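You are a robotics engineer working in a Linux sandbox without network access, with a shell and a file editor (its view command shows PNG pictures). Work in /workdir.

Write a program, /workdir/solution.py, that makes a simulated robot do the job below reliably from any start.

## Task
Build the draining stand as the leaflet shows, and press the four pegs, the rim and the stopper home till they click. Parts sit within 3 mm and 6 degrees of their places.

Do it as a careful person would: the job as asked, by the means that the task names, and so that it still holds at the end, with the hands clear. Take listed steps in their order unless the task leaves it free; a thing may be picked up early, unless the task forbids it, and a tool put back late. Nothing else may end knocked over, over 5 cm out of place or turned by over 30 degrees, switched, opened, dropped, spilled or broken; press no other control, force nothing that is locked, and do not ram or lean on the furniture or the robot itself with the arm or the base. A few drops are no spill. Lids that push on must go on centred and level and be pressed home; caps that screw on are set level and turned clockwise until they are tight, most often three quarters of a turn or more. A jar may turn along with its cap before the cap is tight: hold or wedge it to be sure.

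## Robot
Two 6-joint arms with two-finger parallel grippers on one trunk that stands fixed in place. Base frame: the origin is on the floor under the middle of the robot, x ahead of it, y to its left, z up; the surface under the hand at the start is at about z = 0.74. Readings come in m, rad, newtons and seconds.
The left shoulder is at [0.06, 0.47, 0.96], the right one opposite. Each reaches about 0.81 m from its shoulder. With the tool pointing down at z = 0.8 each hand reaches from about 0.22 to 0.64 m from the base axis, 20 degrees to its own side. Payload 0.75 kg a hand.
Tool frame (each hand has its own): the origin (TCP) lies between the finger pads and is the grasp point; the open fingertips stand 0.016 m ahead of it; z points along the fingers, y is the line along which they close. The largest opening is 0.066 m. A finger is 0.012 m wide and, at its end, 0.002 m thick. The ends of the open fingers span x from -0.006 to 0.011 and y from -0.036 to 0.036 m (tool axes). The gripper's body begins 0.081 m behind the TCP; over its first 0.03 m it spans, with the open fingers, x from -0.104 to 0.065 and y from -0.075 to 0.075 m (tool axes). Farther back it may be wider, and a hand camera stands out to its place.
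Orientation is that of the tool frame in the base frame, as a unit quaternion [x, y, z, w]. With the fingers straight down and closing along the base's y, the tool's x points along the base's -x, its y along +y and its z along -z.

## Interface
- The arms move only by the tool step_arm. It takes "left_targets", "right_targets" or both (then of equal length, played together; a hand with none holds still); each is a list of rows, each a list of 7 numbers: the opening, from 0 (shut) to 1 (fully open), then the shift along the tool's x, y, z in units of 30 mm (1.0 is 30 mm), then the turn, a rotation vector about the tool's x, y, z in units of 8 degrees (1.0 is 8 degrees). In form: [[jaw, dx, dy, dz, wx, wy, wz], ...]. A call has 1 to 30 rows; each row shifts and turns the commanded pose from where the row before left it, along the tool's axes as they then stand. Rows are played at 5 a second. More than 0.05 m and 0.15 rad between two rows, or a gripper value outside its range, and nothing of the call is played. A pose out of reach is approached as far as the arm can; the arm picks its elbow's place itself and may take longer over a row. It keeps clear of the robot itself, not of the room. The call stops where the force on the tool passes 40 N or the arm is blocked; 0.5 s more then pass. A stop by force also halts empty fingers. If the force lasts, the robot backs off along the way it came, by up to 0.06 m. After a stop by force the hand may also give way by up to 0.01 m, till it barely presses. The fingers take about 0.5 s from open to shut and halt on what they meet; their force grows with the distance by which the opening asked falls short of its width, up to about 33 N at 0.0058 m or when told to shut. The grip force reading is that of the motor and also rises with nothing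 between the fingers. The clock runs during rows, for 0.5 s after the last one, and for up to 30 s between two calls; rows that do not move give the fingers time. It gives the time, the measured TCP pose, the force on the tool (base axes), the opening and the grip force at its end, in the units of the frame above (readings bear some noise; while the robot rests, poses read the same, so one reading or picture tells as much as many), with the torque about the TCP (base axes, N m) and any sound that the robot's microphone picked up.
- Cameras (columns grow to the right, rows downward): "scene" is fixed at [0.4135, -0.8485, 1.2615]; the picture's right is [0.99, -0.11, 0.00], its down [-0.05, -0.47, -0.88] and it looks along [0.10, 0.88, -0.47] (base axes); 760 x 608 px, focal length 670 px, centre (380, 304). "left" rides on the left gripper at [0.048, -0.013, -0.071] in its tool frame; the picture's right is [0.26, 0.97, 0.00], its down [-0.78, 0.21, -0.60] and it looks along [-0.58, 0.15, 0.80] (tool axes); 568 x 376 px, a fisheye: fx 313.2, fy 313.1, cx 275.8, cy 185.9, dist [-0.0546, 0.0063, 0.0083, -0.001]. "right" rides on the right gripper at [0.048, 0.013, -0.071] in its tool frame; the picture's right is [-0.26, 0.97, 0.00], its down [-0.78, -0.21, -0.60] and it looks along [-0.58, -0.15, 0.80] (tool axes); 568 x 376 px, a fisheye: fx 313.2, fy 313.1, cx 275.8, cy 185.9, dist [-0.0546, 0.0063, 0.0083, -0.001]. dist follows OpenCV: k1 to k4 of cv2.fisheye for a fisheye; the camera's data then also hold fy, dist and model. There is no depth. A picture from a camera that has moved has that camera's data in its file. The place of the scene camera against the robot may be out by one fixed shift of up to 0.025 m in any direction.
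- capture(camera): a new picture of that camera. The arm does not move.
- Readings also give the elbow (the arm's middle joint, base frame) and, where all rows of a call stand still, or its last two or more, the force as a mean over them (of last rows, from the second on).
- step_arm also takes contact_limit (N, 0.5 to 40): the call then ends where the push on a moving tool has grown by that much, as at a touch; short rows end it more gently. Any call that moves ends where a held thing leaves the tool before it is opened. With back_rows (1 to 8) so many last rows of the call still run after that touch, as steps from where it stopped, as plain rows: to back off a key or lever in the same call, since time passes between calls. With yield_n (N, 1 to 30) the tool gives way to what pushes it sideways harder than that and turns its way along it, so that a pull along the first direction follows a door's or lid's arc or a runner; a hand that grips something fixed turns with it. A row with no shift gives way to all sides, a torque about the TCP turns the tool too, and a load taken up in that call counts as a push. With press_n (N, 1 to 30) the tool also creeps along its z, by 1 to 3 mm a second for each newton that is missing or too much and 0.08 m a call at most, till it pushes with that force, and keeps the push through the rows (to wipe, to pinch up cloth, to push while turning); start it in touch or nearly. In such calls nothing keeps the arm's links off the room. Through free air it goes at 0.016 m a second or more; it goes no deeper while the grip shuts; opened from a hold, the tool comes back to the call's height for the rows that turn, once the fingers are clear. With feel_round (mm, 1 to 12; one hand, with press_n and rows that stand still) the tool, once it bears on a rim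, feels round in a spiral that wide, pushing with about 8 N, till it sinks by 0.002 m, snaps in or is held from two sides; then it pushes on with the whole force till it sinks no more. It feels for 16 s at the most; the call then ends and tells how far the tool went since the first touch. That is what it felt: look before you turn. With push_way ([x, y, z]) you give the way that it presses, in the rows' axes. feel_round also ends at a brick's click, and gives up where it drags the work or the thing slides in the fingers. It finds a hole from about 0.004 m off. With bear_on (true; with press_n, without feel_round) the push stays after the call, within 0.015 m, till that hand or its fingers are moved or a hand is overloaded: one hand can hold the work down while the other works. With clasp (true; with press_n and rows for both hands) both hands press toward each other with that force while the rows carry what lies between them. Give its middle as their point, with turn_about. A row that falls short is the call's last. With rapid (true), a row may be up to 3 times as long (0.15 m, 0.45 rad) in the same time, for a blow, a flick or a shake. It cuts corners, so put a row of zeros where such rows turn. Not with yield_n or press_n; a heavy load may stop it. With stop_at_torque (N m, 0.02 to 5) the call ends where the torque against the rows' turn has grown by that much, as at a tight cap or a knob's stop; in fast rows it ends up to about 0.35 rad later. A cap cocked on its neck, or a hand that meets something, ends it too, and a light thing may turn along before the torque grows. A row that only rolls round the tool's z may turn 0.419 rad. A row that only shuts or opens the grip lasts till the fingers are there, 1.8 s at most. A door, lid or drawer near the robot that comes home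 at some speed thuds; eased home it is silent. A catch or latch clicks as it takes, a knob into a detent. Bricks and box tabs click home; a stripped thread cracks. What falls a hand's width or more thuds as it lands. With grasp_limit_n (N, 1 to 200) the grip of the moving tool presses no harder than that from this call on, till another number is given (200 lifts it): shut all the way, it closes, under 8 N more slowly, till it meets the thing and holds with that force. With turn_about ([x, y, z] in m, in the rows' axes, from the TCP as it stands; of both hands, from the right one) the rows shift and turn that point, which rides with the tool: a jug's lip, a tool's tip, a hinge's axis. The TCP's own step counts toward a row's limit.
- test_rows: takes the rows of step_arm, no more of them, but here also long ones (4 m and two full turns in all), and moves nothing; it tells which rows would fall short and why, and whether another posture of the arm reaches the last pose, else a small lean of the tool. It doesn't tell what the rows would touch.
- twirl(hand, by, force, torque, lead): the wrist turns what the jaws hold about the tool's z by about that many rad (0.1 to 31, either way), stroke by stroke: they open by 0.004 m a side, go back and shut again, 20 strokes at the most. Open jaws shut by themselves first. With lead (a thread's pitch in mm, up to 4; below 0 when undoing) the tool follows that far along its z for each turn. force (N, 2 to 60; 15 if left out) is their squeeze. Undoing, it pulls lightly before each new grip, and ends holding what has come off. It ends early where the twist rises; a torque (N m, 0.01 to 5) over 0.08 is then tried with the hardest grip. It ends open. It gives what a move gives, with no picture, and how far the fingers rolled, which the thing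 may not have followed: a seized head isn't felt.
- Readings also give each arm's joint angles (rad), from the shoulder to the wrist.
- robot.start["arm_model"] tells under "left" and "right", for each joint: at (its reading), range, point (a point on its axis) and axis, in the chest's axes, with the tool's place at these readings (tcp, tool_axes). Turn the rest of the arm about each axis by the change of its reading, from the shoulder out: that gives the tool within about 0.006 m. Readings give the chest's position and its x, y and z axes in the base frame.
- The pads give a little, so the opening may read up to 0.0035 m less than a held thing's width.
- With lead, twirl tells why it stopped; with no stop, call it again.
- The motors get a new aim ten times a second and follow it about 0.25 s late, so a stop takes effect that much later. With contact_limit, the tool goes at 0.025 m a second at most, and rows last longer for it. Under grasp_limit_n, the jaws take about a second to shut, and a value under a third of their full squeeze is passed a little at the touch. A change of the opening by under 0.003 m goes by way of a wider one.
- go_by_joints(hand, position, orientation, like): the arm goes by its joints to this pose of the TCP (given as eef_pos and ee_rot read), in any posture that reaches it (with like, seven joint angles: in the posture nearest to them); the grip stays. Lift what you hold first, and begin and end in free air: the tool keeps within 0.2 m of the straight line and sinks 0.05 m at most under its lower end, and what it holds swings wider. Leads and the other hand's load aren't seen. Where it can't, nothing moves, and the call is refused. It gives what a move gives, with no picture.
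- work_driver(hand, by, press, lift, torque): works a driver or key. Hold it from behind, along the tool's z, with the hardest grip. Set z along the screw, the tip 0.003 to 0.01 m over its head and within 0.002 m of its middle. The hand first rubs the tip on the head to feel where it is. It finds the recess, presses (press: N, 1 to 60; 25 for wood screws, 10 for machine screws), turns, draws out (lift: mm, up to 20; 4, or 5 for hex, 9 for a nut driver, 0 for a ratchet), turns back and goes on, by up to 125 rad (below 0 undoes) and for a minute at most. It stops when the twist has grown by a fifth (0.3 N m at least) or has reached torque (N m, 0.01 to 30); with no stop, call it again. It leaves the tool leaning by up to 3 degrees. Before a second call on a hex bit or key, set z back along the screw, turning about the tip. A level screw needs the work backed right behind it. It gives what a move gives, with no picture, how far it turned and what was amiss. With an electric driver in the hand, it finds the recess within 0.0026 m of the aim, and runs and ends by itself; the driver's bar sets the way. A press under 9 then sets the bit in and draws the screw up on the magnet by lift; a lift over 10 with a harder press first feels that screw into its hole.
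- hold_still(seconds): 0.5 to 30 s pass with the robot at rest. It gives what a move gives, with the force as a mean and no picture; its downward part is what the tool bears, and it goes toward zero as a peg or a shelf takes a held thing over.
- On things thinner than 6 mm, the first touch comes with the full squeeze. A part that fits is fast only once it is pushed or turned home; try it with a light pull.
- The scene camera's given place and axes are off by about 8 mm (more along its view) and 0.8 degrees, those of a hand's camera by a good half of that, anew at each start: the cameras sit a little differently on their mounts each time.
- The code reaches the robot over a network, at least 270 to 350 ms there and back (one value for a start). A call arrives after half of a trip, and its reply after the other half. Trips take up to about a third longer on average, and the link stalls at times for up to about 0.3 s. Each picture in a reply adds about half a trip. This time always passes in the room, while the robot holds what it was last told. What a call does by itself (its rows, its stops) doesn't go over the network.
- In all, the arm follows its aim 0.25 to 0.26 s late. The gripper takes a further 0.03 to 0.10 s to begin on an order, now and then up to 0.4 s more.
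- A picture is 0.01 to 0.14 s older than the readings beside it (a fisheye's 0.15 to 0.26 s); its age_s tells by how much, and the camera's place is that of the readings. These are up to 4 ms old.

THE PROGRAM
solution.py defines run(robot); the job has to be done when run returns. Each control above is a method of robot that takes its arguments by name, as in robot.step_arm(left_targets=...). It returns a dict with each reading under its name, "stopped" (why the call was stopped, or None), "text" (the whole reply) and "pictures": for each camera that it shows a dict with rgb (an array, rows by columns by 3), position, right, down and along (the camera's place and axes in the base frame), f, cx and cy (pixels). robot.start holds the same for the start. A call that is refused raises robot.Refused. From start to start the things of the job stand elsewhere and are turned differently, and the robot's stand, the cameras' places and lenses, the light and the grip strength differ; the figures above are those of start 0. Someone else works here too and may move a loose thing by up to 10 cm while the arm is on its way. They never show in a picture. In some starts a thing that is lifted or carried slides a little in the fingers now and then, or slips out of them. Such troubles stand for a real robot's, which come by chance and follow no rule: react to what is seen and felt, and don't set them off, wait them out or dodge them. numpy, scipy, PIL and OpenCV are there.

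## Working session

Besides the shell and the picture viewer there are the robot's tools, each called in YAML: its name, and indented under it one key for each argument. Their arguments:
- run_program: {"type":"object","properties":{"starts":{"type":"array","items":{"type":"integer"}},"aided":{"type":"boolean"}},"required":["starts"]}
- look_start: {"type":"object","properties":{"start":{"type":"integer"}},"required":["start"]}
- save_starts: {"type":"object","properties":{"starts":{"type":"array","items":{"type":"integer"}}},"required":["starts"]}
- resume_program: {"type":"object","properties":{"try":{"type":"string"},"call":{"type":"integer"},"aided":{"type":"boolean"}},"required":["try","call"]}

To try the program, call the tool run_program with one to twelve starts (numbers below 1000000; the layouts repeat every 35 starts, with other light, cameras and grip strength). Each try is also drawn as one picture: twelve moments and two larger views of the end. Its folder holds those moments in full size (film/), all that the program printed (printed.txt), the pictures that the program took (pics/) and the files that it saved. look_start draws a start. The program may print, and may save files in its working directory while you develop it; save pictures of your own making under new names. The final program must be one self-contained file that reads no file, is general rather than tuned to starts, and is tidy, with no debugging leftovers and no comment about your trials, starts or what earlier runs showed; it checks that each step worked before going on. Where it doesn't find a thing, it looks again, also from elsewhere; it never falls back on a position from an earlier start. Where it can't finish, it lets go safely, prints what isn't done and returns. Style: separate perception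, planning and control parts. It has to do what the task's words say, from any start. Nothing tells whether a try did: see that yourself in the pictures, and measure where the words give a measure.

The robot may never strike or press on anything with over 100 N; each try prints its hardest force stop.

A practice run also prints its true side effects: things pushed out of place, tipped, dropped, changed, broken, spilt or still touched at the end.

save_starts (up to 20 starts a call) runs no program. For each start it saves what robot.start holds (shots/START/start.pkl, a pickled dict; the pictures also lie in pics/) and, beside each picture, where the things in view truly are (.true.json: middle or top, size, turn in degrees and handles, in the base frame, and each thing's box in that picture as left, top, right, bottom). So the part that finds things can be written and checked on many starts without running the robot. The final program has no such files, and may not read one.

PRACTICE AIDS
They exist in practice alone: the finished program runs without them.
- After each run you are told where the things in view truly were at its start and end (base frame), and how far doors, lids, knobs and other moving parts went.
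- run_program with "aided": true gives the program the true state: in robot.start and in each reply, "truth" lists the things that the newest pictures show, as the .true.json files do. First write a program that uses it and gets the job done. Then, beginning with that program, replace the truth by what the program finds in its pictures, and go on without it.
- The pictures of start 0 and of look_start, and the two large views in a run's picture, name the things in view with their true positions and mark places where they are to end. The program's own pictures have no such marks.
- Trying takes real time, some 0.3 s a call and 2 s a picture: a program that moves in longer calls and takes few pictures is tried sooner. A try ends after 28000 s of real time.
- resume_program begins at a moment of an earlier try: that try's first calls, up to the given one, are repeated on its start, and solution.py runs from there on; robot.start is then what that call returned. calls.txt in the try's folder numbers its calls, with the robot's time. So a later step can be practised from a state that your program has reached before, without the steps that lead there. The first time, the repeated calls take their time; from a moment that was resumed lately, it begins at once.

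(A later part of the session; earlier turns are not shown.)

```bash
cd /workdir; cat src/g_scene.py
```

```text
from f_kinematics import *  # DEV
# ======================================================================================
# Perception, part 3: one Kalman filter over the errors of both arms and the poses of all things.
# ======================================================================================

FIT_NOISE = scatter(0.08 * MM, 0.06 * DEG)      # what no single picture can tell better
SLACK = np.array([1.2, 1.5, 1.5, 2.0, 2.0, 2.0]) * 1e-3     # rad: joint errors that the arm model misses
SLACK_RANGE = 0.35                              # rad of travel over which they change


class Unknown:
    """Six numbers of the belief: a pose, or a value for each joint."""

    def __init__(self, value, span):
        self.value, self.span = value, span

    def nudge(self, step):
        self.value = nudged(self.value, step) if self.value.ndim == 2 else self.value + step


class Belief:
    """The covariance of all unknowns. Rows say how a step depends on the steps of all unknowns."""

    def __init__(self):
        self.unknowns, self.covariance = [], np.zeros((0, 0))

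    def add(self, value, covariance):
        size = len(self.covariance)
        self.covariance = np.pad(self.covariance, (0, 6))
        self.unknowns.append(Unknown(value, slice(size, size + 6)))
        self.loosen(self.unknowns[-1], covariance)
        return self.unknowns[-1]

    def rows(self, *terms):
        rows = np.zeros((6, len(self.covariance)))
        for unknown, matrix in terms:
            rows[:, unknown.span] += matrix
        return rows

    def spread(self, rows):
        return rows @ self.covariance @ rows.T

    def loosen(self, unknown, covariance, keep=1.0):
        """Keeps a share of an unknown's error and adds a new one."""
        self.covariance[unknown.span] *= keep
        self.covariance[:, unknown.span] *= keep
        self.covariance[unknown.span, unknown.span] += covariance

    def rewrite(self, unknown, value, rows):
        """Gives an unknown a new meaning, as a function of the others."""
        across, own = rows @ self.covariance, self.spread(rows)
        self.covariance[unknown.span], self.covariance[:, unknown.span] = across, across.T
        self.covariance[unknown.span, unknown.span] = own
        unknown.value = value

    def learn(self, rows, information, evidence, noise):
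        """Takes in a measurement of a step, given as its information matrix and vector."""
        across = self.covariance @ rows.T
        mix = np.linalg.inv(np.eye(6) + information @ (rows @ across + noise))
        change = across @ mix @ evidence
        self.covariance -= across @ mix @ information @ across.T
        self.covariance = (self.covariance + self.covariance.T) / 2
        for unknown in self.unknowns:
            unknown.nudge(change[unknown.span])


class Arm:
    """Where an arm truly is at given readings: its joints' offsets, its stand and its camera's mount."""

    def __init__(self, name, start, belief):
        self.name, self.belief = name, belief
        self.side = 1 if name == "left" else -1
        self.chain = Chain(start["arm_model"][name], np.array(start["chest position"], float))
        self.lens = Picture(start["pictures"][name])
        self.told_mount = self.lens.pose = inverse(self.told_tool(start)) @ self.lens.told
        self.lens.block_out(finger_hulls(OPENING))
        self.stand = belief.add(pose(self.chain.shoulder), 0)
        self.offsets, self.sag, self.slack = (belief.add(np.zeros(6), 0) for _ in range(3))
        self.mount = belief.add(self.told_mount, scatter(4.5 * MM, 0.3 * DEG))
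        self.joints, self.gap = self.chain.backward(self.told_tool(start)), OPENING
        self.distrust()

    def distrust(self):
        """Keeps the estimates of the arm's errors but forgets how sure they were."""
        self.belief.loosen(self.stand, scatter(8 * MM, 0.7 * DEG), keep=0)
        self.belief.loosen(self.offsets, np.diag(np.array([25, 25, 25, 45, 45, 45]) ** 2 * 1e-6), keep=0)
        self.belief.loosen(self.sag, np.diag(np.array([1e-3, 15, 15, 15, 15, 1e-3]) ** 2 * 1e-6), keep=0)
        self.belief.loosen(self.slack, np.diag(SLACK ** 2), keep=0)

    def told_tool(self, reading):
        return pose(reading[self.name + "_eef_pos"], Rotation.from_quat(reading[self.name + "_ee_rot"]).as_matrix())

    def move_to(self, joints):
        keep = np.exp(-norm(joints - self.joints) / SLACK_RANGE)
        self.belief.loosen(self.slack, np.diag(SLACK ** 2) * (1 - keep ** 2), keep)
        self.slack.value = self.slack.value * keep
        self.joints = joints

    def loads(self, joints):
        """How hard gravity turns each joint, roughly between -1 and 1."""
        upper, fore = np.sin(joints[..., 1] + self.chain.crook), np.sin(joints[..., 1] + joints[..., 2])
        roll, pitch, zero = self.chain.sense * joints[..., 3], joints[..., 4], np.zeros_like(upper)
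        level = np.cos(joints[..., 1] + joints[..., 2])
        hand = fore * np.cos(pitch) + level * np.sin(pitch) * np.cos(roll)
        return np.stack([zero, 0.55 * upper + 0.35 * fore + 0.1 * hand - 0.6, 0.75 * fore + 0.25 * hand - 0.7,
                         -fore * np.sin(pitch) * np.sin(roll), fore * np.cos(pitch) * np.cos(roll) + level * np.sin(pitch), zero], axis=-1)

    def errors(self, joints):
        return self.offsets.value + self.slack.value + self.sag.value * self.loads(joints)

    def footing(self):
        return self.stand.value @ pose(-self.chain.shoulder)

    def links(self, joints):
        """The true elbow, wrist and tool's pose at given readings."""
        elbow, wrist, tool = self.chain.links(joints + self.errors(joints))
        footing = self.footing()
        return carry(footing, elbow), carry(footing, wrist), footing @ tool

    def tool(self, joints=None):
        return self.links(self.joints if joints is None else joints)[2]

    def camera(self):
        return self.tool() @ self.mount.value

    def solve(self, tools):
        """The readings at which the tool truly is at one pose or many; NaN where it cannot get there."""
        true = self.chain.backward(inverse(self.footing()) @ tools)
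        return true - self.errors(true - self.errors(true))

    def tool_rows(self, point):
        """How the tool's step about a point depends on the arm's unknowns."""
        joints = self.joints + self.errors(self.joints)
        turning = lever(self.tool()[:3, 3], point) @ in_axes(self.stand.value[:3, :3]) @ self.chain.jacobian(joints)
        return self.belief.rows((self.stand, lever(self.stand.value[:3, 3], point)), (self.offsets, turning),
                                (self.slack, turning), (self.sag, turning * self.loads(self.joints)))

    def riding_rows(self, unknown, point):
        """The same for a frame that rides on the tool."""
        tool = self.tool()
        own = lever(carry(tool, unknown.value[:3, 3]), point) @ in_axes(tool[:3, :3])
        return self.tool_rows(point) + self.belief.rows((unknown, own))

    def hulls(self):
        """The gripper and the forearm as convex pieces in the base frame."""
        elbow, wrist, tool = self.links(self.joints)
        cube = corners(30, 30, -30, 30) * MM
        return [carry(tool, hull) for hull in finger_hulls(self.gap) + body_hulls(self.side)] \
            + [np.vstack([cube + wrist, cube + elbow])]


class Thing:
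    """A thing of the job. Its unknown is its pose in the base frame or, while it is held, in the tool's."""

    def __init__(self, kind, belief):
        self.kind, self.shape, self.belief = kind, kind.shape, belief
        self.unknown = belief.add(np.eye(4), 0)
        self.found, self.holder, self.seat = False, None, None

    @property
    def pose(self):
        return self.holder.tool() @ self.unknown.value if self.holder else self.unknown.value

    @property
    def middle(self):
        return carry(self.pose, self.shape.middle)

    def rows(self, point):
        if self.holder:
            return self.holder.riding_rows(self.unknown, point)
        return self.belief.rows((self.unknown, lever(self.pose[:3, 3], point)))

    def play(self, covariance, pivot=None, place=None):
        """The covariance of the thing's step from that of a motion about a pivot; a round thing has no spin."""
        place = self.pose if place is None else place
        middle = carry(place, self.shape.middle)
        to_middle, unspun = lever(middle if pivot is None else pivot, middle), np.eye(6)
        if self.kind.folds == 0:
            unspun[3:, 3:] -= 0.99 * np.outer(place[:3, 2], place[:3, 2])
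        matrix = lever(middle, place[:3, 3]) @ unspun @ to_middle
        return matrix @ covariance @ matrix.T

    def spin(self, place, angle):
        """The covariance of a turn about its own axis, for a round thing that shows it."""
        axis = np.r_[0, 0, 0, place[:3, 2]] * (self.kind.folds > 2)
        return np.outer(axis, axis) * angle ** 2

    def expect(self, place, covariance, beside=None):
        """Starts afresh from a pose, which may be known only against another thing."""
        self.found, self.holder = True, None
        self.belief.rewrite(self.unknown, place, beside.rows(place[:3, 3]) if beside else self.belief.rows())
        self.belief.loosen(self.unknown, covariance)

    def loosen(self, covariance, pivot=None):
        """Allows for a motion, given in the base frame, that the thing may have made."""
        axes = in_axes(self.holder.tool()[:3, :3].T) if self.holder else np.eye(6)
        self.belief.loosen(self.unknown, axes @ self.play(covariance, pivot) @ axes.T)

    def attach(self, arm):
        place, tool = self.pose, arm.tool()
        rows = in_axes(tool[:3, :3].T) @ (self.rows(place[:3, 3]) - arm.tool_rows(place[:3, 3]))
        self.belief.rewrite(self.unknown, inverse(tool) @ place, rows)
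        self.holder = arm

    def detach(self):
        place = self.pose
        self.belief.rewrite(self.unknown, place, self.rows(place[:3, 3]))
        self.holder = None


@dataclass(eq=False)
class View:
    """A picture with the arm that took it and the readings of both arms at that time."""
    picture: Picture
    arm: Arm
    postures: dict
    fits: dict = None

    @cached_property
    def blobs(self):
        return Blobs(self.picture)


class Scene:
    """All that is known about the arms and the things."""

    def __init__(self, start):
        belief = self.belief = Belief()
        self.left, self.right = self.arms = [Arm(name, start, belief) for name in ("left", "right")]
        kinds = [BASE, MAT, HOOP_HOLDER, PEG_HOLDER, BAR, SLEEVE, RIM, GRID, STOPPER] + [RAIL] * 2 + [HOOP] * 6 + [PEG] * 4
        self.things = [Thing(kind, belief) for kind in kinds]
        self.base, self.mat, self.hoop_holder, self.peg_holder, self.bar, self.sleeve, self.rim, self.grid, self.stopper = self.things[:9]
        self.rails, self.hoops, self.pegs = self.things[9:11], self.things[11:17], self.things[17:]
        self.surveyed = False

    def other(self, arm):
        return self.right if arm is self.left else self.left

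    def held(self, arm):
        return next((thing for thing in self.things if thing.holder is arm), None)

    def level(self, points):
        """The height of the mat or the table under points."""
        local = np.abs(carry(inverse(self.mat.pose), points))
        on_mat = (local[..., 0] < MAT.shape.high[0]) & (local[..., 1] < MAT.shape.high[1])
        return np.where(on_mat, MAT_TOP, TABLE_TOP)

    def stand(self):
        """The base and the parts that sit on it."""
        return [self.base] + [thing for thing in self.things if thing.seat is not None]

    def shake(self, things, covariance, motion=np.eye(4)):
        """Moves things together, and allows for an error in that motion."""
        pivot = carry(motion, things[0].middle)
        spread = np.zeros((len(self.belief.covariance), 6))
        for thing in things:
            place = motion @ thing.pose
            self.belief.rewrite(thing.unknown, place, in_axes(motion[:3, :3]) @ thing.rows(thing.pose[:3, 3]))
            spread[thing.unknown.span] = lever(pivot, place[:3, 3])
        self.belief.covariance += spread @ covariance @ spread.T

    def known(self, *but):
        return [thing for thing in self.things if thing.found and thing not in but]

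    def bodies(self, *but):
        return [(thing.shape, thing.pose) for thing in self.known(*but)]

    def view(self, arm, data):
        picture = Picture(data)
        postures = {each: (each.joints, each.gap) for each in self.arms}
        postures[arm] = (arm.chain.backward(picture.told @ inverse(arm.told_mount)), arm.gap)
        return View(picture, arm, postures)

    def enter(self, view):
        """Puts the arms where they were for a view, and its camera where it is now believed to have been."""
        for arm, (joints, gap) in view.postures.items():
            arm.move_to(joints)
            arm.gap = gap
        view.picture.pose = view.arm.camera()
        view.picture.block_out([hull for arm in self.arms for hull in arm.hulls()[:6 if arm is view.arm else None]])

    def against_camera(self, view, thing):
        point = thing.pose[:3, 3]
        return thing.rows(point) - view.arm.riding_rows(view.arm.mount, point)

    def fit(self, view, thing):
        """How a thing fits a view that has been entered; nothing is learnt from it yet."""
        view.picture.pose = view.arm.camera()
        covariance = self.belief.spread(self.against_camera(view, thing)) + FIT_NOISE
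        return align(view.picture, thing.shape, thing.pose, covariance, self.bodies(thing), view.blobs)

    def accept(self, view, thing, fit):
        evidence = fit.information @ difference(fit.pose, thing.pose) + fit.pull
        self.belief.learn(self.against_camera(view, thing), fit.information, evidence, FIT_NOISE)
        view.picture.pose = view.arm.camera()

    def observe(self, view, things=None):
        """Learns from all things that a view shows, the surest first, and returns their fits."""
        self.enter(view)
        fits = {}
        for thing in things or self.known():
            fit = self.fit(view, thing) if thing.found else None
            if fit:
                fits[thing] = fit
                if convincing(thing, fit):
                    self.accept(view, thing, fit)
        hook('observed', self, view, fits)  # DEV
        return fits

    def fit_mount(self, arm, views):
        """Finds the camera's place on the gripper from the outlines of the open fingers."""
        data = dict(views[0].picture.data, rgb=np.median([view.picture.rgb for view in views], axis=0))
        picture = Picture(data)
        picture.colours[BLACK] = ramp(picture.smooth.max(axis=2), 100, 60)
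        rows = -self.belief.rows((arm.mount, lever(arm.mount.value[:3, 3], np.zeros(3))))
        for noise in (scatter(1 * MM, 0.3 * DEG), FIT_NOISE):
            picture.pose = arm.mount.value
            fit = refine(picture, FINGERS, np.eye(4), np.eye(4), self.belief.spread(rows) + FIT_NOISE, (), (45, 30, 18, 10, 5, 3, 2))
            self.belief.learn(rows, fit.information, fit.information @ difference(fit.pose, np.eye(4)) + fit.pull, noise)
        return fit.agreement


def convincing(thing, fit):
    return fit is not None and fit.agreement > 0.45 and fit.found > 12 and fit.surprise < 7


def hook(*args):  # DEV
    for f in HOOKS: f(*args)  # DEV
HOOKS = []  # DEV
```

```bash
cd /workdir; cat src/h_finding.py src/i_planning.py
```

```text
from g_scene import *  # DEV
# ======================================================================================
# Perception, part 4: finding the kit with arms that are not yet calibrated, and finding loose things.
# ======================================================================================


def lying_flat(shift, yaw, rise=0.1 * MM, tilt=0.05 * DEG):
    """The covariance of a thing that rests on a level surface."""
    return scatter((shift, shift, rise), (tilt, tilt, yaw))


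def lock_on_mat(scene, view):
    """Corrects a rough belief by laying the mat, less the base, over the blue of a picture."""
    scene.enter(view)
    picture, mat = view.picture, scene.mat
    pixels = np.mgrid[4:picture.width:7, 4:picture.height:7].reshape(2, -1).T
    blue, *others = (picture.colours[colour][pixels[:, 1], pixels[:, 0]] for colour in (BLUE, WOOD, BROWN, GREEN, BLACK))
    usable = picture.open_at(pixels) & (np.max(others, axis=0) < 0.3) & (picture.sights(pixels)[:, 2] < -0.35)
    blue, sights, eye = blue[usable], picture.sights(pixels[usable]), picture.pose[:3, 3]
    base_place = inverse(mat.pose) @ scene.base.pose

    def expected(place, width):
        start, ways = carry(inverse(place), eye), sights @ place[:3, :3]

        def outside(shape, frame, z):
            points = carry(inverse(frame), start + ways * ((z - start[2]) / ways[:, 2])[:, None])
            return (np.abs(points[:, :2]) - shape.high[:2]).max(axis=1)

        inside = np.min([-outside(MAT.shape, np.eye(4), 0)] + [outside(BASE.shape, base_place, z) for z in (0, 17 * MM)], axis=0)
        return 0.5 + 0.5 * np.tanh(inside / width)

    rows, place = scene.against_camera(view, mat), mat.pose
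    stiffness = np.linalg.inv(scene.belief.spread(rows) + FIT_NOISE)
    for width in np.repeat([40, 25, 15, 9, 5], 5) * MM:
        now = expected(place, width)
        slope = np.stack([(expected(nudged(place, 1e-5 * step), width) - now) / 1e-5 for step in np.eye(6)], axis=1)
        information = 0.3 * slope.T @ slope
        place = nudged(place, np.linalg.solve(information + stiffness, 0.3 * slope.T @ (blue - now) - stiffness @ difference(place, mat.pose)))
    moved = difference(place, mat.pose)
    scene.belief.learn(rows, information, (information + stiffness) @ moved, scatter(3 * MM, 0.4 * DEG))


def orient_base(scene, views):
    """Tells which way round the base lies, from its cup, spout and studs."""
    base, scores = scene.base, []
    for half_turn in (np.eye(4), flat_pose(0, 0, 0, np.pi)):
        fits = [align(view.picture, base.shape, base.pose @ half_turn, scatter(2 * MM, 0.5 * DEG), scene.bodies(base)) for view in views]
        scores.append(sum(fit.found for fit in fits if fit))
    if scores[1] > scores[0]:
        base.unknown.value = base.pose @ flat_pose(0, 0, 0, np.pi)


def lay_out_kit(scene):
    """Expects the holders on the mat, and the hoops and pegs in them."""
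    for holder, place, slots, parts in ((scene.hoop_holder, HOOP_HOLDER_PLACE, HOOP_SLOTS, scene.hoops),
                                        (scene.peg_holder, PEG_HOLDER_PLACE, PEG_SLOTS, scene.pegs)):
        holder.expect(scene.mat.pose @ place, lying_flat(5 * MM, 1.5 * DEG), scene.mat)
        for part, slot in zip(parts, slots):
            part.expect(holder.pose @ slot, part.play(lying_flat(0.5 * MM, 0.7 * DEG, 0.3 * MM, 1.2 * DEG), place=holder.pose @ slot), holder)


def calibrate(scene, views):
    """Finds the errors of both arms and the fixed part of the kit from the survey's views; tells how well they agree."""
    for arm in scene.arms:
        scene.fit_mount(arm, [view for view in views if view.arm is arm])
    scene.mat.expect(MAT_PLACE, lying_flat(60 * MM, 3 * DEG))
    scene.base.expect(MAT_PLACE @ BASE_PLACE, lying_flat(12 * MM, 3 * DEG), scene.mat)
    for _ in range(2):
        for arm in scene.arms:
            arm.distrust()
        scene.mat.expect(scene.mat.pose, lying_flat(60 * MM, 3 * DEG))
        scene.base.expect(scene.mat.pose @ BASE_PLACE, lying_flat(12 * MM, 3 * DEG), scene.mat)
        for view in views:
            lock_on_mat(scene, view)
    lay_out_kit(scene)
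    for second in (False, True):
        fits = [fit for view in views for fit in scene.observe(view).values()]
        if not second:
            orient_base(scene, views)
            scene.base.loosen(lying_flat(2 * MM, 0.5 * DEG))
    return sum(fit.found for fit in fits) / max(sum(fit.found / max(fit.agreement, 0.01) for fit in fits), 1)


CELL = 4 * MM
WORK_AREA = (-0.19, 0.37, -0.62, 0.62)      # the table top round the middle of the mat: x from, to, y from, to
VIEW_NOISE = scatter(0.6 * MM, 0.3 * DEG)


class FloorMap:
    """Where, seen from above, several views agree on a colour that no known thing accounts for."""

    def __init__(self, scene, views, height, by_spots):
        x0, x1, y0, y1 = WORK_AREA + np.repeat(scene.mat.pose[:2, 3], 2)
        self.cells = np.stack(np.meshgrid(np.arange(x0, x1, CELL), np.arange(y0, y1, CELL), [0.0], indexing="ij"), axis=-1)[:, :, 0]
        self.cells[..., 2] = scene.level(self.cells) + height
        points, self.sightings = self.cells.reshape(-1, 3), []
        for view in views:
            picture, eye = view.picture, view.picture.pose[:3, 3]
            pixels = picture.project(points + (22 * MM * unit((eye - points) * (1, 1, 0.3)) if by_spots else 0))
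            shown = np.flatnonzero(picture.open_at(pixels) & (unit(points - eye)[:, 2] < -0.3))
            beyond = points[shown] + (points[shown] - eye) * (height / (eye[2] - points[shown, 2]))[:, None]
            for shape, place in scene.bodies(scene.mat, None if by_spots else scene.base) + [(EASEL, scene.mat.pose)]:
                clear = ~shape.hides(carry(inverse(place), eye), carry(inverse(place), beyond), 3 * MM)
                shown, beyond = shown[clear], beyond[clear]
            weight = np.zeros(len(points))
            weight[shown] = np.linalg.norm(points[shown] - eye, axis=1) ** -3
            self.sightings.append((view, pixels.reshape(self.cells.shape[:2] + (2,)), weight.reshape(self.cells.shape[:2])))

    def evidence(self, colour):
        total, count = 0, 1e-9
        for view, pixels, weight in self.sightings:
            image = np.minimum(5 * view.blobs.map(STEEL, 4), 1) if colour == STEEL else view.picture.colours[colour]
            total, count = total + weight * sample(image, pixels), count + weight
        return np.where(count > 0.1, total / (count + 8) - 0.3, -0.25).astype(np.float32)


def resting(shape, rotation, x, y, level):
    """The pose in which a thing, so turned, rests on a level with its middle over a point."""
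    middle = rotation @ shape.middle
    return pose((x - middle[0], y - middle[1], level - (shape.skin @ rotation[2]).min()), rotation)


def footprint(shape, rotation):
    flat = (shape.skin - shape.middle) @ rotation[:2].T / CELL
    half = int(shape.size / CELL) + 3
    image = np.zeros((2 * half + 1,) * 2, np.uint8)
    cv2.fillConvexPoly(image, cv2.convexHull(np.rint(flat[:, ::-1] + half).astype(np.int32)), 1)
    return image.astype(np.float32)


def guesses(scene, kind, views):
    """Poses in which a loose thing of a kind may lie, with the covariance of each."""
    found = []
    for rest in kind.rests:
        height = np.ptp(kind.shape.skin @ rest[2])
        floor = FloorMap(scene, views, 0.6 * height, kind is SLEEVE)
        evidence = floor.evidence(kind.colour)
        upright = abs(rest[2, 2]) > 0.9
        period = np.pi if upright or kind in (SLEEVE,) else 2 * np.pi
        yaws = [0.0] if kind.round and upright else np.arange(0, period, 7.5 * DEG if kind.shape.size > 0.06 else 30 * DEG)
        prints = [footprint(kind.shape, turn(EZ * yaw) @ rest) for yaw in yaws]
        scores = np.array([cv2.filter2D(evidence, -1, p, borderType=cv2.BORDER_CONSTANT) / p.sum() for p in prints])
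        for _ in range(3):
            _, i, k = np.unravel_index(np.argmax(scores), scores.shape)
            order = np.argsort(-scores[:, i, k])[:1 if kind.shape.size > 0.06 else None]
            for n in order if scores[:, i, k].max() > -0.2 else ():
                x, y = floor.cells[i, k, :2]
                found.append((scores[n, i, k], turn(EZ * yaws[n]) @ rest, x, y))
            near = np.linalg.norm(floor.cells[..., :2] - floor.cells[i, k, :2], axis=-1) < 0.03
            scores[:, near | (cv2.warpAffine(prints[order[0]], np.array([[1., 0, k - len(prints[0]) // 2], [0, 1, i - len(prints[0]) // 2]]), near.shape[::-1]) > 0)] = -1
    best = max((score for score, *_ in found), default=0)
    return [guess for score, rotation, x, y in found if score + 0.3 > 0.6 * (best + 0.3) for guess in supports(scene, kind, rotation, x, y)]


def supports(scene, kind, rotation, x, y):
    """How a thing may rest over a point: flat on the mat or the table, or leaning on the mat's edge."""
    shape = kind.shape
    levels = scene.level(carry(resting(shape, rotation, x, y, 0), shape.skin))
    on_mat = np.mean(levels > TABLE_TOP)
    shift, yaw = (9 * MM, 12 * DEG) if kind is SLEEVE else (4 * MM, 4 * DEG if shape.size > 0.06 else 12 * DEG)
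    flat = [level for level, possible in ((MAT_TOP, on_mat > 0.3), (TABLE_TOP, on_mat < 0.2)) if possible]
    options = [(resting(shape, rotation, x, y, level), lying_flat(shift, yaw, 0.2 * MM, 0.2 * DEG), 1.0) for level in flat]
    if 0 < on_mat < 0.75:
        local = carry(inverse(scene.mat.pose), (x, y, 0))
        axis = int(np.argmax(np.abs(local[:2]) - MAT.shape.high[:2]))
        hinge = np.cross(EZ, scene.mat.pose[:3, axis] * np.sign(local[axis]))
        reach = np.ptp(shape.skin @ rotation.T @ np.cross(hinge, EZ))
        for share in (0.95, 0.5):
            tilt = np.arctan2(MAT_TOP - TABLE_TOP, share * reach)
            place = resting(shape, turn(hinge * tilt) @ rotation, x, y, TABLE_TOP)
            options.append((place, lying_flat(shift, yaw, 1.5 * MM, 0.3 * tilt), 0.9))
    return options


def trial(scene, thing, place, covariance, views):
    """Fits a guess to several views in turn: the pose that comes of it and the share of its edges that are found."""
    others, covariance = scene.bodies(thing), thing.play(covariance, place=place) + thing.spin(place, 7 * DEG)
    for view in views[:3]:
        fit = align(view.picture, thing.shape, place, covariance + FIT_NOISE, others, view.blobs)
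        if fit and fit.agreement > 0.25:
            softened = np.linalg.solve(np.eye(6) + fit.information @ VIEW_NOISE, fit.information)
            place, covariance = fit.pose, np.linalg.inv(np.linalg.inv(covariance + FIT_NOISE) + 0.3 * softened)
    fits = [fit for fit in (refine(view.picture, thing.shape, place, place, VIEW_NOISE, others, (3, 2)) for view in views) if fit]
    return place, sum(fit.agreement * fit.share for fit in fits) / (sum(fit.share for fit in fits) + 0.15)


def best_views(scene, thing, place, views, count):
    def worth(view):
        return shown_edges(view.picture, thing.shape, place, scene.bodies(thing))[1] / norm(view.picture.pose[:3, 3] - place[:3, 3])
    return sorted(views, key=worth, reverse=True)[:count]


def find_loose(scene, thing, views):
    """Looks for a thing anywhere on the table in some views; tells whether it was found."""
    thing.found, thing.holder, best = False, None, (0.0, None, None)
    for place, covariance, liking in guesses(scene, thing.kind, views):
        chosen = best_views(scene, thing, place, views, 4)
        fitted, agreement = trial(scene, thing, place, covariance, chosen)
        hook('trial', scene, thing, place, fitted, agreement * liking, chosen)  # DEV
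        if agreement * liking > best[0]:
            best = (agreement * liking, fitted, covariance)
    score, place, covariance = best
    if score > 0.4:
        thing.expect(place, thing.play(np.minimum(covariance, scatter(2 * MM, 3 * DEG)), place=place) + thing.spin(place, 2 * DEG), scene.mat)
    hook('found', scene, thing, score)  # DEV
    return thing.found
from h_finding import *  # DEV
# ======================================================================================
# Planning, part 1: room to move, and ways through it.
# ======================================================================================

FAR = 40 * MM               # clearances are not told beyond this
TRAVEL_ROOM = 22 * MM       # kept on the way, save near its ends
MAX_SPAN = 0.598            # from the shoulder to the wrist

FINGER_POINTS = np.vstack([Hull(hull).surface(spacing * MM) for hull, spacing in zip(finger_hulls(0)[::2], (7, 13, 14))])
BODY_POINTS = {side: np.vstack([Hull(hull).surface(17 * MM) for hull in body_hulls(side)]) for side in (1, -1)}


def gripper_points(arm, gap):
    """Points on the gripper in the tool's frame, and the room that each needs: none at the fingertips."""
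    finger = FINGER_POINTS + (0, gap / 2, 0)
    points = np.vstack([finger, finger * (1, -1, 1), BODY_POINTS[arm.side]])
    return points, 7 * MM * ramp(-points[:, 2], 0, 80 * MM)


def arm_body(arm, joints=None):
    """An arm as an obstacle: shapes with their poses."""
    elbow, wrist, tool = arm.links(arm.joints if joints is None else joints)
    line = np.vstack([np.linspace(wrist, elbow, 10), np.linspace(elbow, arm.chain.shoulder, 10)])
    return [(gripper_shape(arm.side, round(arm.gap, 2)), tool), (Shape([], [Beads(line / MM, 48)]), np.eye(4))]


@lru_cache(maxsize=None)
def gripper_shape(side, gap):
    return Shape([], [Hull(hull) for hull in finger_hulls(gap) + body_hulls(side)])


def within_limits(arm, joints):
    """Which postures lie inside the joints' ranges, with the elbow and the wrist still bent."""
    low, high = arm.chain.limits.T + [[0.04], [-0.04]]
    span = np.linalg.norm(arm.chain.links(np.nan_to_num(joints))[1] - arm.chain.shoulder, axis=-1)
    return np.all((joints > low) & (joints < high), axis=-1) & (joints[..., 4] > 0.2) & (span < MAX_SPAN)


def strain(arm, joints):
    """How awkward postures are: 0 in the middle of the reach, about 1 at its ends."""
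    span = np.linalg.norm(arm.chain.links(joints)[1] - arm.chain.shoulder, axis=-1)
    return ramp(span, 0.55, MAX_SPAN) ** 2 + ramp(-joints[..., 4], -0.6, -0.2) ** 2 \
        + ramp(np.abs(joints[..., 5]), 2.4, 3.0) ** 2 + ramp(np.abs(joints[..., 3]), 1.2, 2.4) ** 2 + ramp(joints[..., 4], 1.9, 2.2)


class Room:
    """How far an arm stays from everything else. With load, what it holds counts as part of it."""

    def __init__(self, scene, arm, gap=None, ignore=(), load=True, alone=False):
        self.arm, held = arm, scene.held(arm)
        self.points, self.radii = gripper_points(arm, arm.gap if gap is None else gap)
        if held and load:
            skin = carry(held.unknown.value, held.shape.skin)
            self.points, self.radii = np.vstack([self.points, skin]), np.r_[self.radii, np.zeros(len(skin))]
        self.obstacles = scene.bodies(held, *ignore) + ([] if alone else arm_body(scene.other(arm)))
        if scene.mat.found:
            self.obstacles.append((EASEL, scene.mat.pose))
        self.floor = TABLE_TOP if scene.surveyed else TABLE_TOP + 0.125

    def clearance(self, joints):
        """The clearance at each of many postures."""
        elbow, wrist, tools = self.arm.links(joints)
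        forearm = wrist[:, None] + np.linspace(0, 1, 8)[:, None] * (elbow - wrist)[:, None]
        points = np.concatenate([self.points @ np.swapaxes(tools[:, :3, :3], 1, 2) + tools[:, None, :3, 3], forearm], axis=1)
        radii = np.broadcast_to(np.r_[self.radii, np.full(8, 45 * MM)], points.shape[:2]).ravel()
        flat = points.reshape(-1, 3)
        gaps = np.minimum(flat[:, 2] - self.floor, np.maximum(flat[:, 0] - 0.2, flat[:, 2] - 0.88)) - radii
        for shape, place in self.obstacles:
            middle, half = carry(place, shape.middle), np.abs(place[:3, :3]) @ (shape.high - shape.middle) + FAR + 10 * MM
            near = np.flatnonzero(np.abs(flat[:, 2] - middle[2]) < half[2])
            near = near[(np.abs(flat[near, 1] - middle[1]) < half[1]) & (np.abs(flat[near, 0] - middle[0]) < half[0])]
            if len(near):
                gaps[near] = np.minimum(gaps[near], shape.distance(carry(inverse(place), flat[near])) - radii[near])
        return np.minimum(gaps.reshape(len(joints), -1).min(axis=1), FAR)


def sweep_length(arm, a, b):
    """About how far the fastest point of the gripper travels between postures."""
    first, second = arm.chain.forward(a), arm.chain.forward(b)
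    twist = np.linalg.norm(first[..., :3, :3] - second[..., :3, :3], axis=(-2, -1)) / np.sqrt(2)
    return np.linalg.norm(first[..., :3, 3] - second[..., :3, 3], axis=-1) + 0.11 * twist


def joint_line(arm, a, b, spacing):
    rough = np.linspace(a, b, 9)
    return np.linspace(a, b, int(sweep_length(arm, rough[:-1], rough[1:]).sum() / spacing) + 2)


def straight_line(arm, start, goal, spacing):
    """The postures along a straight way between two poses of the tool."""
    step = difference(goal, start)
    count = int((norm(step[:3]) + 0.11 * norm(step[3:])) / spacing) + 1
    return arm.solve(np.array([nudged(start, step * t) for t in np.arange(1, count + 1) / count]))


def raised(arm, joints, height):
    """A posture with the tool higher up, drawn toward the shoulder if need be; None if there is none."""
    wrist, tool = arm.links(joints)[1:]
    inward = unit((arm.chain.shoulder - wrist) * (1, 1, 0))
    options = arm.solve(shifted(tool, height * EZ + np.outer(np.arange(0, 0.5, 0.05) * height, inward)))
    fine = within_limits(arm, options) & (np.abs(options - joints).max(axis=1) < 1.2)
    return options[np.argmax(fine)] if fine.any() else None


def route(room, goal):
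    """Legs through free air from the arm's posture to another, each as postures and clearances; None if there is no way."""
    arm, start = room.arm, room.arm.joints
    ends = np.array([start, goal])
    at_ends = np.minimum(room.clearance(ends), TRAVEL_ROOM)
    legs = {}

    def leg(a, b):
        key = (a.tobytes(), b.tobytes())
        if key not in legs:
            line = joint_line(arm, a, b, 14 * MM)
            need = np.min([at_end + 0.25 * np.maximum(sweep_length(arm, line, end) - 20 * MM, 0) for end, at_end in zip(ends, at_ends)], axis=0)
            room_left = room.clearance(line)
            legs[key] = (line, room_left) if np.all(room_left > np.minimum(need, TRAVEL_ROOM) - 2.5 * MM) else None
        return legs[key]

    def through(*postures):
        found = []
        for a, b in zip(postures, postures[1:]):
            if norm(a - b) > 1e-6:
                found.append(leg(a, b))
                if found[-1] is None:
                    return None
        return found

    ups, downs = ([end] + [q for q in (raised(arm, end, h) for h in (0.05, 0.1, 0.16)) if q is not None] for end in ends)
    pairs = sorted(itertools.product(range(len(ups)), range(len(downs))), key=sum)
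    for i, k in pairs:
        found = through(start, ups[i], downs[k], goal)
        if found is not None:
            return found
    random = np.random.default_rng(0)
    for attempt in range(60):
        i, k = random.integers(len(ups)), random.integers(len(downs))
        via = ups[i] + random.uniform(0, 1, 6) * (downs[k] - ups[i]) + random.normal(0, 0.1 + attempt / 150, 6) - (0, 0.35, -0.25, 0, 0, 0)
        found = through(start, ups[i], via, downs[k], goal) if within_limits(arm, via) else None
        if found is not None:
            return found
    return None


# ======================================================================================
# Planning, part 2: where to look from.
# ======================================================================================


def looking(arm, eye, target):
    """The posture that puts the hand's camera at one point with another in the clear upper part of its picture."""
    along = unit(np.subtract(target, eye))
    right = unit(np.cross(EZ, along))
    camera = pose(eye, np.c_[right, np.cross(along, right), along] @ turn(-EX * 8 * DEG))
    return arm.solve(camera @ inverse(arm.mount.value))


def seen_from(scene, arm, joints, points, own=()):
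    """Which of some points the hand's camera would see at a posture; own are the things that they lie on."""
    camera = arm.tool(joints) @ arm.mount.value
    eye = camera[:3, 3]
    shown = arm.lens.open_at(arm.lens.pixels(carry(inverse(camera), points)), 20)
    for shape, place in scene.bodies(scene.mat, *own) + arm_body(scene.other(arm)):
        if shown.any():
            back = inverse(place)
            shown[shown] = ~shape.hides(carry(back, eye), carry(back, points[shown] + 3 * MM * unit(eye - points[shown])), 0)
    return shown


def view_worth(scene, arm, joints, points, own, beside):
    """How much a posture's view tells about some points; best from near by, and across the line of sight from beside."""
    way = points.mean(axis=0) - (arm.tool(joints) @ arm.mount.value)[:3, 3]
    worth = seen_from(scene, arm, joints, points, own).mean() ** 1.5 * min(0.15 / norm(way), 1)
    worth *= 1 - 0.5 * ramp(-unit(way)[2], 0.7, 1.0) - 0.5 * ramp(unit(way)[2], -0.3, -0.1)
    for eye in beside:
        worth *= 0.35 + 0.65 * ramp(angle_between(way, points.mean(axis=0) - eye), 0.1, 0.9)
    return worth


def vantage(scene, arm, points, own=(), beside=(), keep_off=(), seed=0):
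    """A free posture from which the hand's camera sees some points well, with its worth; keep_off are further obstacles."""
    random, count = np.random.default_rng(seed), 4000
    lean = np.c_[random.normal(0, 0.55, (count, 2)), np.zeros(count)]
    axes = Rotation.from_rotvec(lean).as_matrix() @ about_z(random.uniform(-np.pi, np.pi, count)) @ UPTURNED @ arm.mount.value[:3, :3]
    ways = unit(np.c_[random.uniform(-0.35, 0.35, count), random.uniform(-0.4, 0.05, count), np.ones(count)])
    distances = random.uniform(0.13, 0.34, count)
    sights = np.einsum("nij,nj->ni", axes, ways)
    joints = arm.solve(pose(points.mean(axis=0) - distances[:, None] * sights, axes) @ inverse(arm.mount.value))
    fine = within_limits(arm, joints) & (sights[:, 2] < -0.2)
    joints, distances = joints[fine], distances[fine]
    effort = 1 + 0.08 * np.abs(joints - arm.joints).max(axis=1) + 0.1 * strain(arm, joints)
    room = Room(scene, arm)
    room.obstacles += list(keep_off)
    best, order, tried = (None, 0.0, 0.0), np.argsort(distances * effort), 0
    for batch in np.array_split(order, len(order) // 40 + 1):
        if tried > 45 or not len(batch):
            break
        for k in batch[room.clearance(joints[batch]) > 25 * MM]:
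            worth = view_worth(scene, arm, joints[k], points, own, beside)
            tried += 1
            if worth / effort[k] > best[2]:
                best = (joints[k], worth, worth / effort[k])
    return best[:2]
```

```bash
cd /workdir; cat src/j_grasping.py src/k_control.py
```

```text
from i_planning import *  # DEV
# ======================================================================================
# Planning, part 3: how to grip a thing so that it can be both picked up and put in its place.
# ======================================================================================

DOWNWARD = turn(EY * np.pi)
PAD_X = 4 * MM              # the middle of the fingertips in the tool's x
HOVER = 45 * MM
LEANS = np.arange(-170, 181, 10) * DEG


@dataclass
class Grasp:
    """A pose of the tool in a thing's frame, and the opening with which the fingers come to it."""
    arm: Arm
    hold: Hold
    tool: np.ndarray
    gap: float
    cost: float = 0.0

    @property
    def width(self):
        return self.hold.width * MM


def spins(kind):
    """The turns about its axis after which a part fits as well as before."""
    count = 24 if kind.round else kind.folds
    return pose(rotation=about_z(np.arange(count) * 2 * np.pi / count))


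def ends(kind):
    """The ways up in which a part fits: the sleeve's ends are alike."""
    return [np.eye(4)] + [pose(EZ * kind.shape.high[2], UPTURNED)] * (kind is SLEEVE)


def gripping(hold, lean, half_turns=0):
    point = pose(np.array(hold.point) * MM, about_z(hold.facing + half_turns * np.pi) @ about_y(lean) @ DOWNWARD)
    return point @ pose((-PAD_X, 0, hold.depth * MM - FINGER_END))


def openings(hold):
    return [min((hold.width + spare) * MM, OPENING) for spare in (17, 9)]


def awkwardness(arm, tools, rise):
    """The cost of the postures at poses of the tool and straight above them; infinite where out of reach."""
    low, high = arm.solve(tools), arm.solve(shifted(tools, rise * EZ))
    fine = within_limits(arm, low) & within_limits(arm, high) & (tools[..., 2, 2] < -0.15) & (np.abs(high - low).max(axis=-1) < 0.7)
    lean = np.arccos(np.clip(-tools[..., 2, 2], -1, 1))
    return np.where(fine, strain(arm, np.nan_to_num(low)) + 0.3 * strain(arm, np.nan_to_num(high)) + 0.8 * lean ** 2, np.inf)


def tightness(room, tools, rise):
    """The cost of having little room at poses of the tool and on the way up from them; infinite with none."""
    ladder = shifted(tools[:, None], np.outer([0, 0.3, 1], rise * EZ))
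    gaps = room.clearance(room.arm.solve(ladder).reshape(-1, 6)).reshape(-1, 3)
    return np.where(gaps.min(axis=1) > 0.8 * MM, 0.5 * ramp(-gaps[:, 0], -4 * MM, 0) + 0.5 * ramp(-gaps[:, 1], -5 * MM, 0), np.inf)


def cheapest(room, tools, costs, rise):
    """The index and the whole cost of the best among poses of the tool."""
    best = (None, np.inf)
    order = np.argsort(costs)[:np.isfinite(costs).sum()]
    for batch in np.array_split(order, len(order) // 4 + 1):
        if not len(batch) or costs[batch[0]] > best[1] - 0.3:
            break
        total = costs[batch] + tightness(room, tools[batch], rise)
        if total.min() < best[1]:
            best = (batch[np.argmin(total)], total.min())
    return best


def release_gap(width):
    return min(width + 8 * MM, OPENING)


def choose_grasp(scene, arm, thing, places, source=None, holds=None, beat=np.inf):
    """The best grasp of a thing, at its pose or at source, with which it can be put at one of some places; None if there is none."""
    kind, source, families = thing.kind, thing.pose if source is None else source, []
    turns = spins(kind)
    for end, hold in itertools.product(ends(kind), holds or kind.holds):
        for lean, half_turns in itertools.product(LEANS, range(2 if kind is BASE else 1)):
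            tool = gripping(hold, lean, half_turns)
            picks = source @ end @ turns @ tool
            if picks[:, 2, 2].min() < -0.15:
                puts = (places[:, None] @ turns @ tool).reshape(-1, 4, 4) if len(places) else picks
                costs = awkwardness(arm, picks, HOVER), awkwardness(arm, puts, HOVER + kind.entry * MM)
                families.append((hold.cost + costs[0].min() + costs[1].min(), hold, picks, puts, costs))
    best, rooms = None, {}

    def room(gap, putting):
        if (gap, putting) not in rooms:
            rooms[gap, putting] = Room(scene, arm, gap, scene.stand() if putting and kind is BASE else (thing,), alone=True)
            rooms[gap, putting].obstacles += [] if putting else [(thing.shape, source)]
        return rooms[gap, putting]

    for least, hold, picks, puts, costs in sorted(families, key=lambda family: family[0]):
        if least >= (best.cost - 0.4 if best else beat):
            break
        put_cost = cheapest(room(release_gap(hold.width * MM), True), puts, costs[1], HOVER)[1] if len(places) else 0
        for narrow, gap in enumerate(openings(hold) if np.isfinite(put_cost) else ()):
            k, pick_cost = cheapest(room(gap, False), picks, costs[0], HOVER)
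            cost = hold.cost + pick_cost + put_cost + 0.3 * narrow
            if cost < (best.cost if best else beat):
                best = Grasp(arm, hold, inverse(source) @ picks[k], gap, cost)
    return best


def choose_placing(scene, thing, places, width):
    """Of the places for a held thing and their like turns, the one that its arm can best put it at; None if there is none."""
    arm, kind = thing.holder, thing.kind
    options = np.concatenate([(places[:, None] @ spins(kind) @ end).reshape(-1, 4, 4) for end in ends(kind)])
    tools = options @ inverse(thing.unknown.value)
    costs = awkwardness(arm, tools, HOVER + kind.entry * MM) + 0.05 * np.nan_to_num(np.abs(arm.solve(tools) - arm.joints).max(axis=1))
    k, _ = cheapest(Room(scene, arm, release_gap(width), load=False, alone=True), tools, costs, HOVER)
    return None if k is None else options[k]


def best_grasp(scene, thing, places, source=None, holds=None, beat=np.inf):
    """The same with whichever arm does it better."""
    best, at = None, (thing.pose if source is None else source)[:3, 3]
    for arm in sorted(scene.arms, key=lambda each: norm(each.chain.shoulder - at)):
        best = choose_grasp(scene, arm, thing, places, source, holds, best.cost - 0.3 if best else beat) or best
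    return best


# ======================================================================================
# Planning, part 4: where the base should stand for a step, and where things can be put aside.
# ======================================================================================


def gap_between(shape, place, bodies):
    """The distance of a thing from the nearest of some others."""
    points, gaps = carry(place, shape.skin[::2]), [1.0]
    for other, other_place in bodies:
        if norm(carry(other_place, other.middle) - carry(place, shape.middle)) < other.size + shape.size + 0.06:
            gaps.append(other.distance(carry(inverse(other_place), points)).min())
    return min(gaps)


def lane(scene, shift):
    """The room that the base sweeps on its way, as an obstacle."""
    half = BASE.shape.high[:2] + np.abs(shift @ scene.base.pose[:3, :2]) / 2
    return Shape([], [Block(*half / MM, 0, 100)]), shifted(scene.base.pose, shift / 2)


def seat_effort(arm, kind, places):
    """How awkward it is at best to put a part at each of some places, with nothing in the way."""
    tools = np.array([gripping(hold, lean) for hold in kind.holds for lean in LEANS if abs(lean) < 1.1])
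    extra = np.repeat([hold.cost for hold in kind.holds], len(tools) // len(kind.holds))
    options = places[:, None, None] @ spins(kind)[::2 if kind.round else 1, None] @ tools
    return (awkwardness(arm, options, HOVER + kind.entry * MM) + extra).min(axis=(1, 2)).clip(max=6)


def choose_shift(scene, steps):
    """By how much the base is best slid toward the robot and then sideways for some steps: (arms, kind, seat) each."""
    base, mat = scene.base, scene.mat
    local = carry(inverse(mat.pose) @ base.pose, corners(*BASE.shape.high[:2] / MM, 0, 0) * MM)
    slack = max(local[:, 0].min() + MAT.shape.high[0] - 4 * MM, 0)
    forwards = [0.0] + [way for way in (0.5 * slack, slack) if way > 0.025]
    shifts = np.array([(-x, y, 0) for x in forwards for y in (0, -0.04, 0.04, -0.07, 0.07, -0.1, 0.1, -0.13)])
    efforts = [np.min([seat_effort(arm, kind, shifted(base.pose @ place, shifts)) for arm in arms], axis=0) for arms, kind, place in steps]
    costs = np.max(efforts, axis=0) + 0.5 * np.mean(efforts, axis=0) + 0.8 * np.count_nonzero(shifts, axis=1)
    fixed = [scene.hoop_holder, scene.peg_holder]
    for k, shift in enumerate(shifts[1:], 1):
        for thing in scene.known(mat, *scene.stand()):
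            if gap_between(thing.shape, thing.pose, [lane(scene, shift)]) < 5 * MM:
                costs[k] += np.inf if thing in fixed else 0.5
    return shifts[np.argmin(costs)]


def free_spots(scene, thing, rotations, keep_out):
    """Poses in which a thing would rest flat and clear of all else, the handiest first."""
    shape, mat = thing.shape, scene.mat.pose
    bodies = scene.bodies(thing, scene.mat) + [(EASEL, mat), lane(scene, np.zeros(3))]
    options = []
    for x, y in itertools.product(np.arange(-0.14, 0.25, 0.025), np.arange(-0.5, 0.53, 0.025)):
        at = carry(mat, (x, y, 0))
        reach = min(norm((at - arm.chain.shoulder)[:2]) for arm in scene.arms)
        options.append((4 * max(reach - 0.45, 0) + norm(at - thing.middle) + 0.6 * norm(at - scene.base.middle), at))
    for _, at in sorted(options, key=lambda option: option[0]):
        if min(other.distance(carry(inverse(place), at[None] + 10 * MM * EZ))[0] for other, place in bodies) < 30 * MM:
            continue
        for rotation in rotations:
            place = resting(shape, rotation, at[0], at[1], scene.level(at))
            outline = carry(place, corners(*(shape.high - shape.middle)[:2] / MM + 6, 0, shape.high[2] / MM))
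            on_table = carry(inverse(mat), outline)[:, 0].min() > -MAT.shape.high[0] - 5 * MM
            if on_table and np.ptp(scene.level(outline)) == 0 and gap_between(shape, place, bodies) > 24 * MM \
                    and gap_between(shape, place, keep_out) > 15 * MM:
                yield place


def plan_staging(scene, thing, keep_out=(), onward=None):
    """A grasp and a free spot for a thing; with onward, a spot from which it can be taken on to that place."""
    kind, rotation = thing.kind, thing.pose[:3, :3]
    rests = [UPRIGHT] * (kind not in (HOOP, PEG)) + [rest for rest in kind.rests if abs(rest[2] @ rotation[2]) > 0.8 or abs(rest[2, 2] - rotation[2, 2]) < 0.3]
    best = (np.inf, None, None)
    for number, rest in enumerate(rests[:1] + [rest for rest in rests[1:] if rest is not UPRIGHT]):
        yaws = [0] if kind.round and abs(rest[2, 2]) > 0.9 else np.arange(0, 180 if rest is UPRIGHT else 360, 30) * DEG
        for place in itertools.islice(free_spots(scene, thing, [turn(EZ * yaw) @ rest for yaw in yaws], keep_out), 0, 90, 3):
            first = best_grasp(scene, thing, place[None], beat=best[0] - 0.2)
            second = first and (best_grasp(scene, thing, onward[None], place, beat=best[0] - first.cost) if onward is not None else first)
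            if second and first.cost + second.cost + 0.2 * number < best[0]:
                best = (first.cost + second.cost + 0.2 * number, first, place)
    return best
from j_grasping import *  # DEV
# ======================================================================================
# Control: moving a soft arm with friction to where it is truly wanted.
# ======================================================================================

STIFFNESS = np.array([60, 110, 165, 15, 37, 10.0])              # N m per rad
FRICTION = np.array([3.0, 19.0, 9.5, 1.5, 2.5, 1.5]) * 1e-3     # rad by which a moving joint trails its aim
DROOP = np.array([0, -6.0, 0, 0, 0, 0]) * 1e-3                  # rad: the middle of that band, at first
ROW_SHIFT, ROW_TURN = 0.03, 8 * DEG                             # the units of a row
MAX_SHIFT, MAX_TURN = 0.047, 0.14


class Setback(Exception):
    """A step did not go as planned."""


class Hand:
    """Drives one arm. It keeps the aim that the robot holds, and learns by how much each joint trails it."""

    def __init__(self, robot, scene, arm):
        self.robot, self.scene, self.arm = robot, scene, arm
        self.aim, self.aim_known = arm.told_tool(robot.start), True
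        self.jaw, self.droop, self.friction = 1.0, DROOP.copy(), FRICTION.copy()
        self.reply, self.clicks = robot.start, 0

    def read(self, reply):
        self.reply = reply
        self.clicks += heard_click(reply)
        for arm in self.scene.arms:
            arm.move_to(arm.chain.backward(arm.told_tool(reply)))
            arm.gap = float(reply[arm.name + "_finger_gap"])

    def rows_to(self, aims, jaws):
        rows, last = [], self.aim
        for aim, jaw in zip(aims, jaws):
            step = difference(aim, last)
            count = int(max(norm(step[:3]) / MAX_SHIFT, norm(step[3:]) / MAX_TURN)) + 1
            for between in [nudged(last, step * k / count) for k in range(1, count + 1)]:
                local = inverse(last) @ between
                rows.append(([float(jaw), *map(float, local[:3, 3] / ROW_SHIFT), *map(float, turn_of(local[:3, :3]) / ROW_TURN)], between))
                last = between
        return rows

    def play(self, aims, jaws=None, **options):
        """Sends aims, as the robot reckons poses, one to a row."""
        rows = self.rows_to(aims, [self.jaw] * len(aims) if jaws is None else jaws)
        for first in range(0, len(rows), 30):
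            chunk = rows[first:first + 30]
            self.read(self.robot.step_arm(**{self.arm.name + "_targets": [row for row, _ in chunk]}, **options))
            self.aim, self.jaw = chunk[-1][1], chunk[-1][0][0]
            if self.reply["stopped"]:
                self.guess_aim()
                raise Setback(f"the {self.arm.name} arm was stopped: {self.reply['stopped']}")

    def guess_aim(self):
        """After a stop the aim is only known from the load on the motors."""
        name, chain, joints = self.arm.name, self.arm.chain, self.arm.joints
        torques = chain.jacobian(joints).T @ np.r_[self.reply[name + "_contact_force"], self.reply[name + "_torque"]]
        self.aim, self.aim_known = chain.forward(joints - np.clip(torques / STIFFNESS, -2 * FRICTION, 2 * FRICTION)), False

    def follow(self, postures, gap=None, force=None):
        """Goes through postures, leading each joint by its friction.

        It ends with the motors relaxed or, given a force (base axes), pushing with that.
        """
        chain, start = self.arm.chain, self.arm.joints
        heading = np.clip(np.diff(np.vstack([start, postures]), axis=0) / 0.6e-3, -1, 1)
        aims = postures + self.lead(heading)
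        if force is not None:
            aims[-1] += chain.jacobian(postures[-1])[:3].T @ force / STIFFNESS
        ending = [aims[-1]] * 2 + [postures[-1] + self.lead(heading[-1] * (0.3, 0.3, 0.3, 1, 1, 1))] * (force is None)
        self.play(chain.forward(np.vstack([aims, ending])), None if gap is None else [gap / OPENING] * (len(aims) + len(ending)))
        if force is None:
            self.learn(aims[-1] - self.arm.joints, heading[-1], self.arm.joints - start)

    def lead(self, heading):
        return self.droop + self.friction * heading

    def learn(self, lead, heading, travel):
        """A joint that has moved shows an edge of its band; one that has not lies inside it."""
        moved = (np.abs(travel) > 1.5e-3) & (np.abs(heading) > 0.99)
        beyond = lead - np.clip(lead, self.lead(-1), self.lead(1))
        excess = np.clip(np.where(moved, lead - self.lead(heading), beyond), -0.02, 0.02)
        self.droop += 0.4 * excess
        self.friction = np.clip(self.friction + 0.15 * excess * heading, 0.5 * FRICTION, 1.6 * FRICTION)

    def relax(self):
        """Takes the load off the motors where the hand is."""
        self.play([self.arm.chain.forward(self.arm.joints + self.droop)] * 2)

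    def travel(self, goal, gap=None, ignore=()):
        """Goes through free air to a posture, slowly where there is little room."""
        legs = route(Room(self.scene, self.arm, max(self.arm.gap, gap or 0), ignore), goal)
        if legs is None:
            raise Setback(f"the {self.arm.name} arm has no free way")
        postures = []
        for line, clearance in legs:
            pace = np.clip(1.3 * np.minimum(clearance[:-1], clearance[1:]), 12 * MM, 45 * MM)
            steps = np.maximum(sweep_length(self.arm, line[:-1], line[1:]) / pace, np.abs(np.diff(line, axis=0)).max(axis=1) / 0.13)
            clock = np.r_[0, np.cumsum(steps)]
            ticks = np.linspace(0, clock[-1], int(clock[-1]) + 2)[1:]
            ticks = np.r_[ticks[:-1], clock[-1] - 0.2 * ticks[0], clock[-1]]
            postures.append(np.array([np.interp(ticks, clock, column) for column in line.T]).T)
        if postures:
            self.follow(np.vstack(postures), gap)
        if not self.aim_known and Room(self.scene, self.arm).clearance(goal[None])[0] > 20 * MM:
            self.renew_aim()

    def renew_aim(self):
        aim = self.arm.chain.forward(self.arm.joints)
        quaternion = Rotation.from_matrix(aim[:3, :3]).as_quat()
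        try:
            self.read(self.robot.go_by_joints(hand=self.arm.name, position=aim[:3, 3].tolist(), orientation=quaternion.tolist(),
                                              like=list(map(float, self.reply[self.arm.name + "_joint angles"]))))
            self.aim, self.aim_known, self.droop = aim, True, DROOP.copy()
        except self.robot.Refused:
            pass

    def glide(self, goal, spacing=12 * MM, **options):
        """Takes the tool straight to a true pose."""
        postures = straight_line(self.arm, self.arm.tool(), goal, spacing)
        if np.isnan(postures).any() or np.abs(np.diff(np.vstack([self.arm.joints, postures]), axis=0)).max() > 0.5:
            raise Setback(f"the {self.arm.name} arm cannot reach along a straight way")
        self.follow(postures, **options)

    def settle(self, goal, tolerance, tries=3):
        """Glides to a true pose and corrects until the tool is near enough to it."""
        for _ in range(tries):
            self.glide(goal)
            miss = difference(self.arm.tool(), goal)
            hook('say', f'   settle {miss[:3] * 1e3} {miss[3:] / DEG}')  # DEV
            if norm(miss[:3]) + 0.05 * norm(miss[3:]) < tolerance:
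                break

    def rise(self, height, gap=None):
        """Goes straight up, or as nearly so as the arm reaches."""
        goal = raised(self.arm, self.arm.joints, height)
        if goal is None:
            raise Setback(f"the {self.arm.name} arm cannot rise")
        self.glide(self.arm.tool(goal), 8 * MM, gap=gap)

    def grip(self, gap):
        """Opens or shuts the fingers."""
        self.play([self.aim] * 2, [gap / OPENING] * 2)

    def snap(self):
        """A view from where the hand is."""
        view = self.scene.view(self.arm, self.robot.capture(camera=self.arm.name)["pictures"][self.arm.name])
        self.arm.move_to(view.postures[self.arm][0])
        return view


def heard_click(reply):
    return "click" in reply["text"].lower()
```

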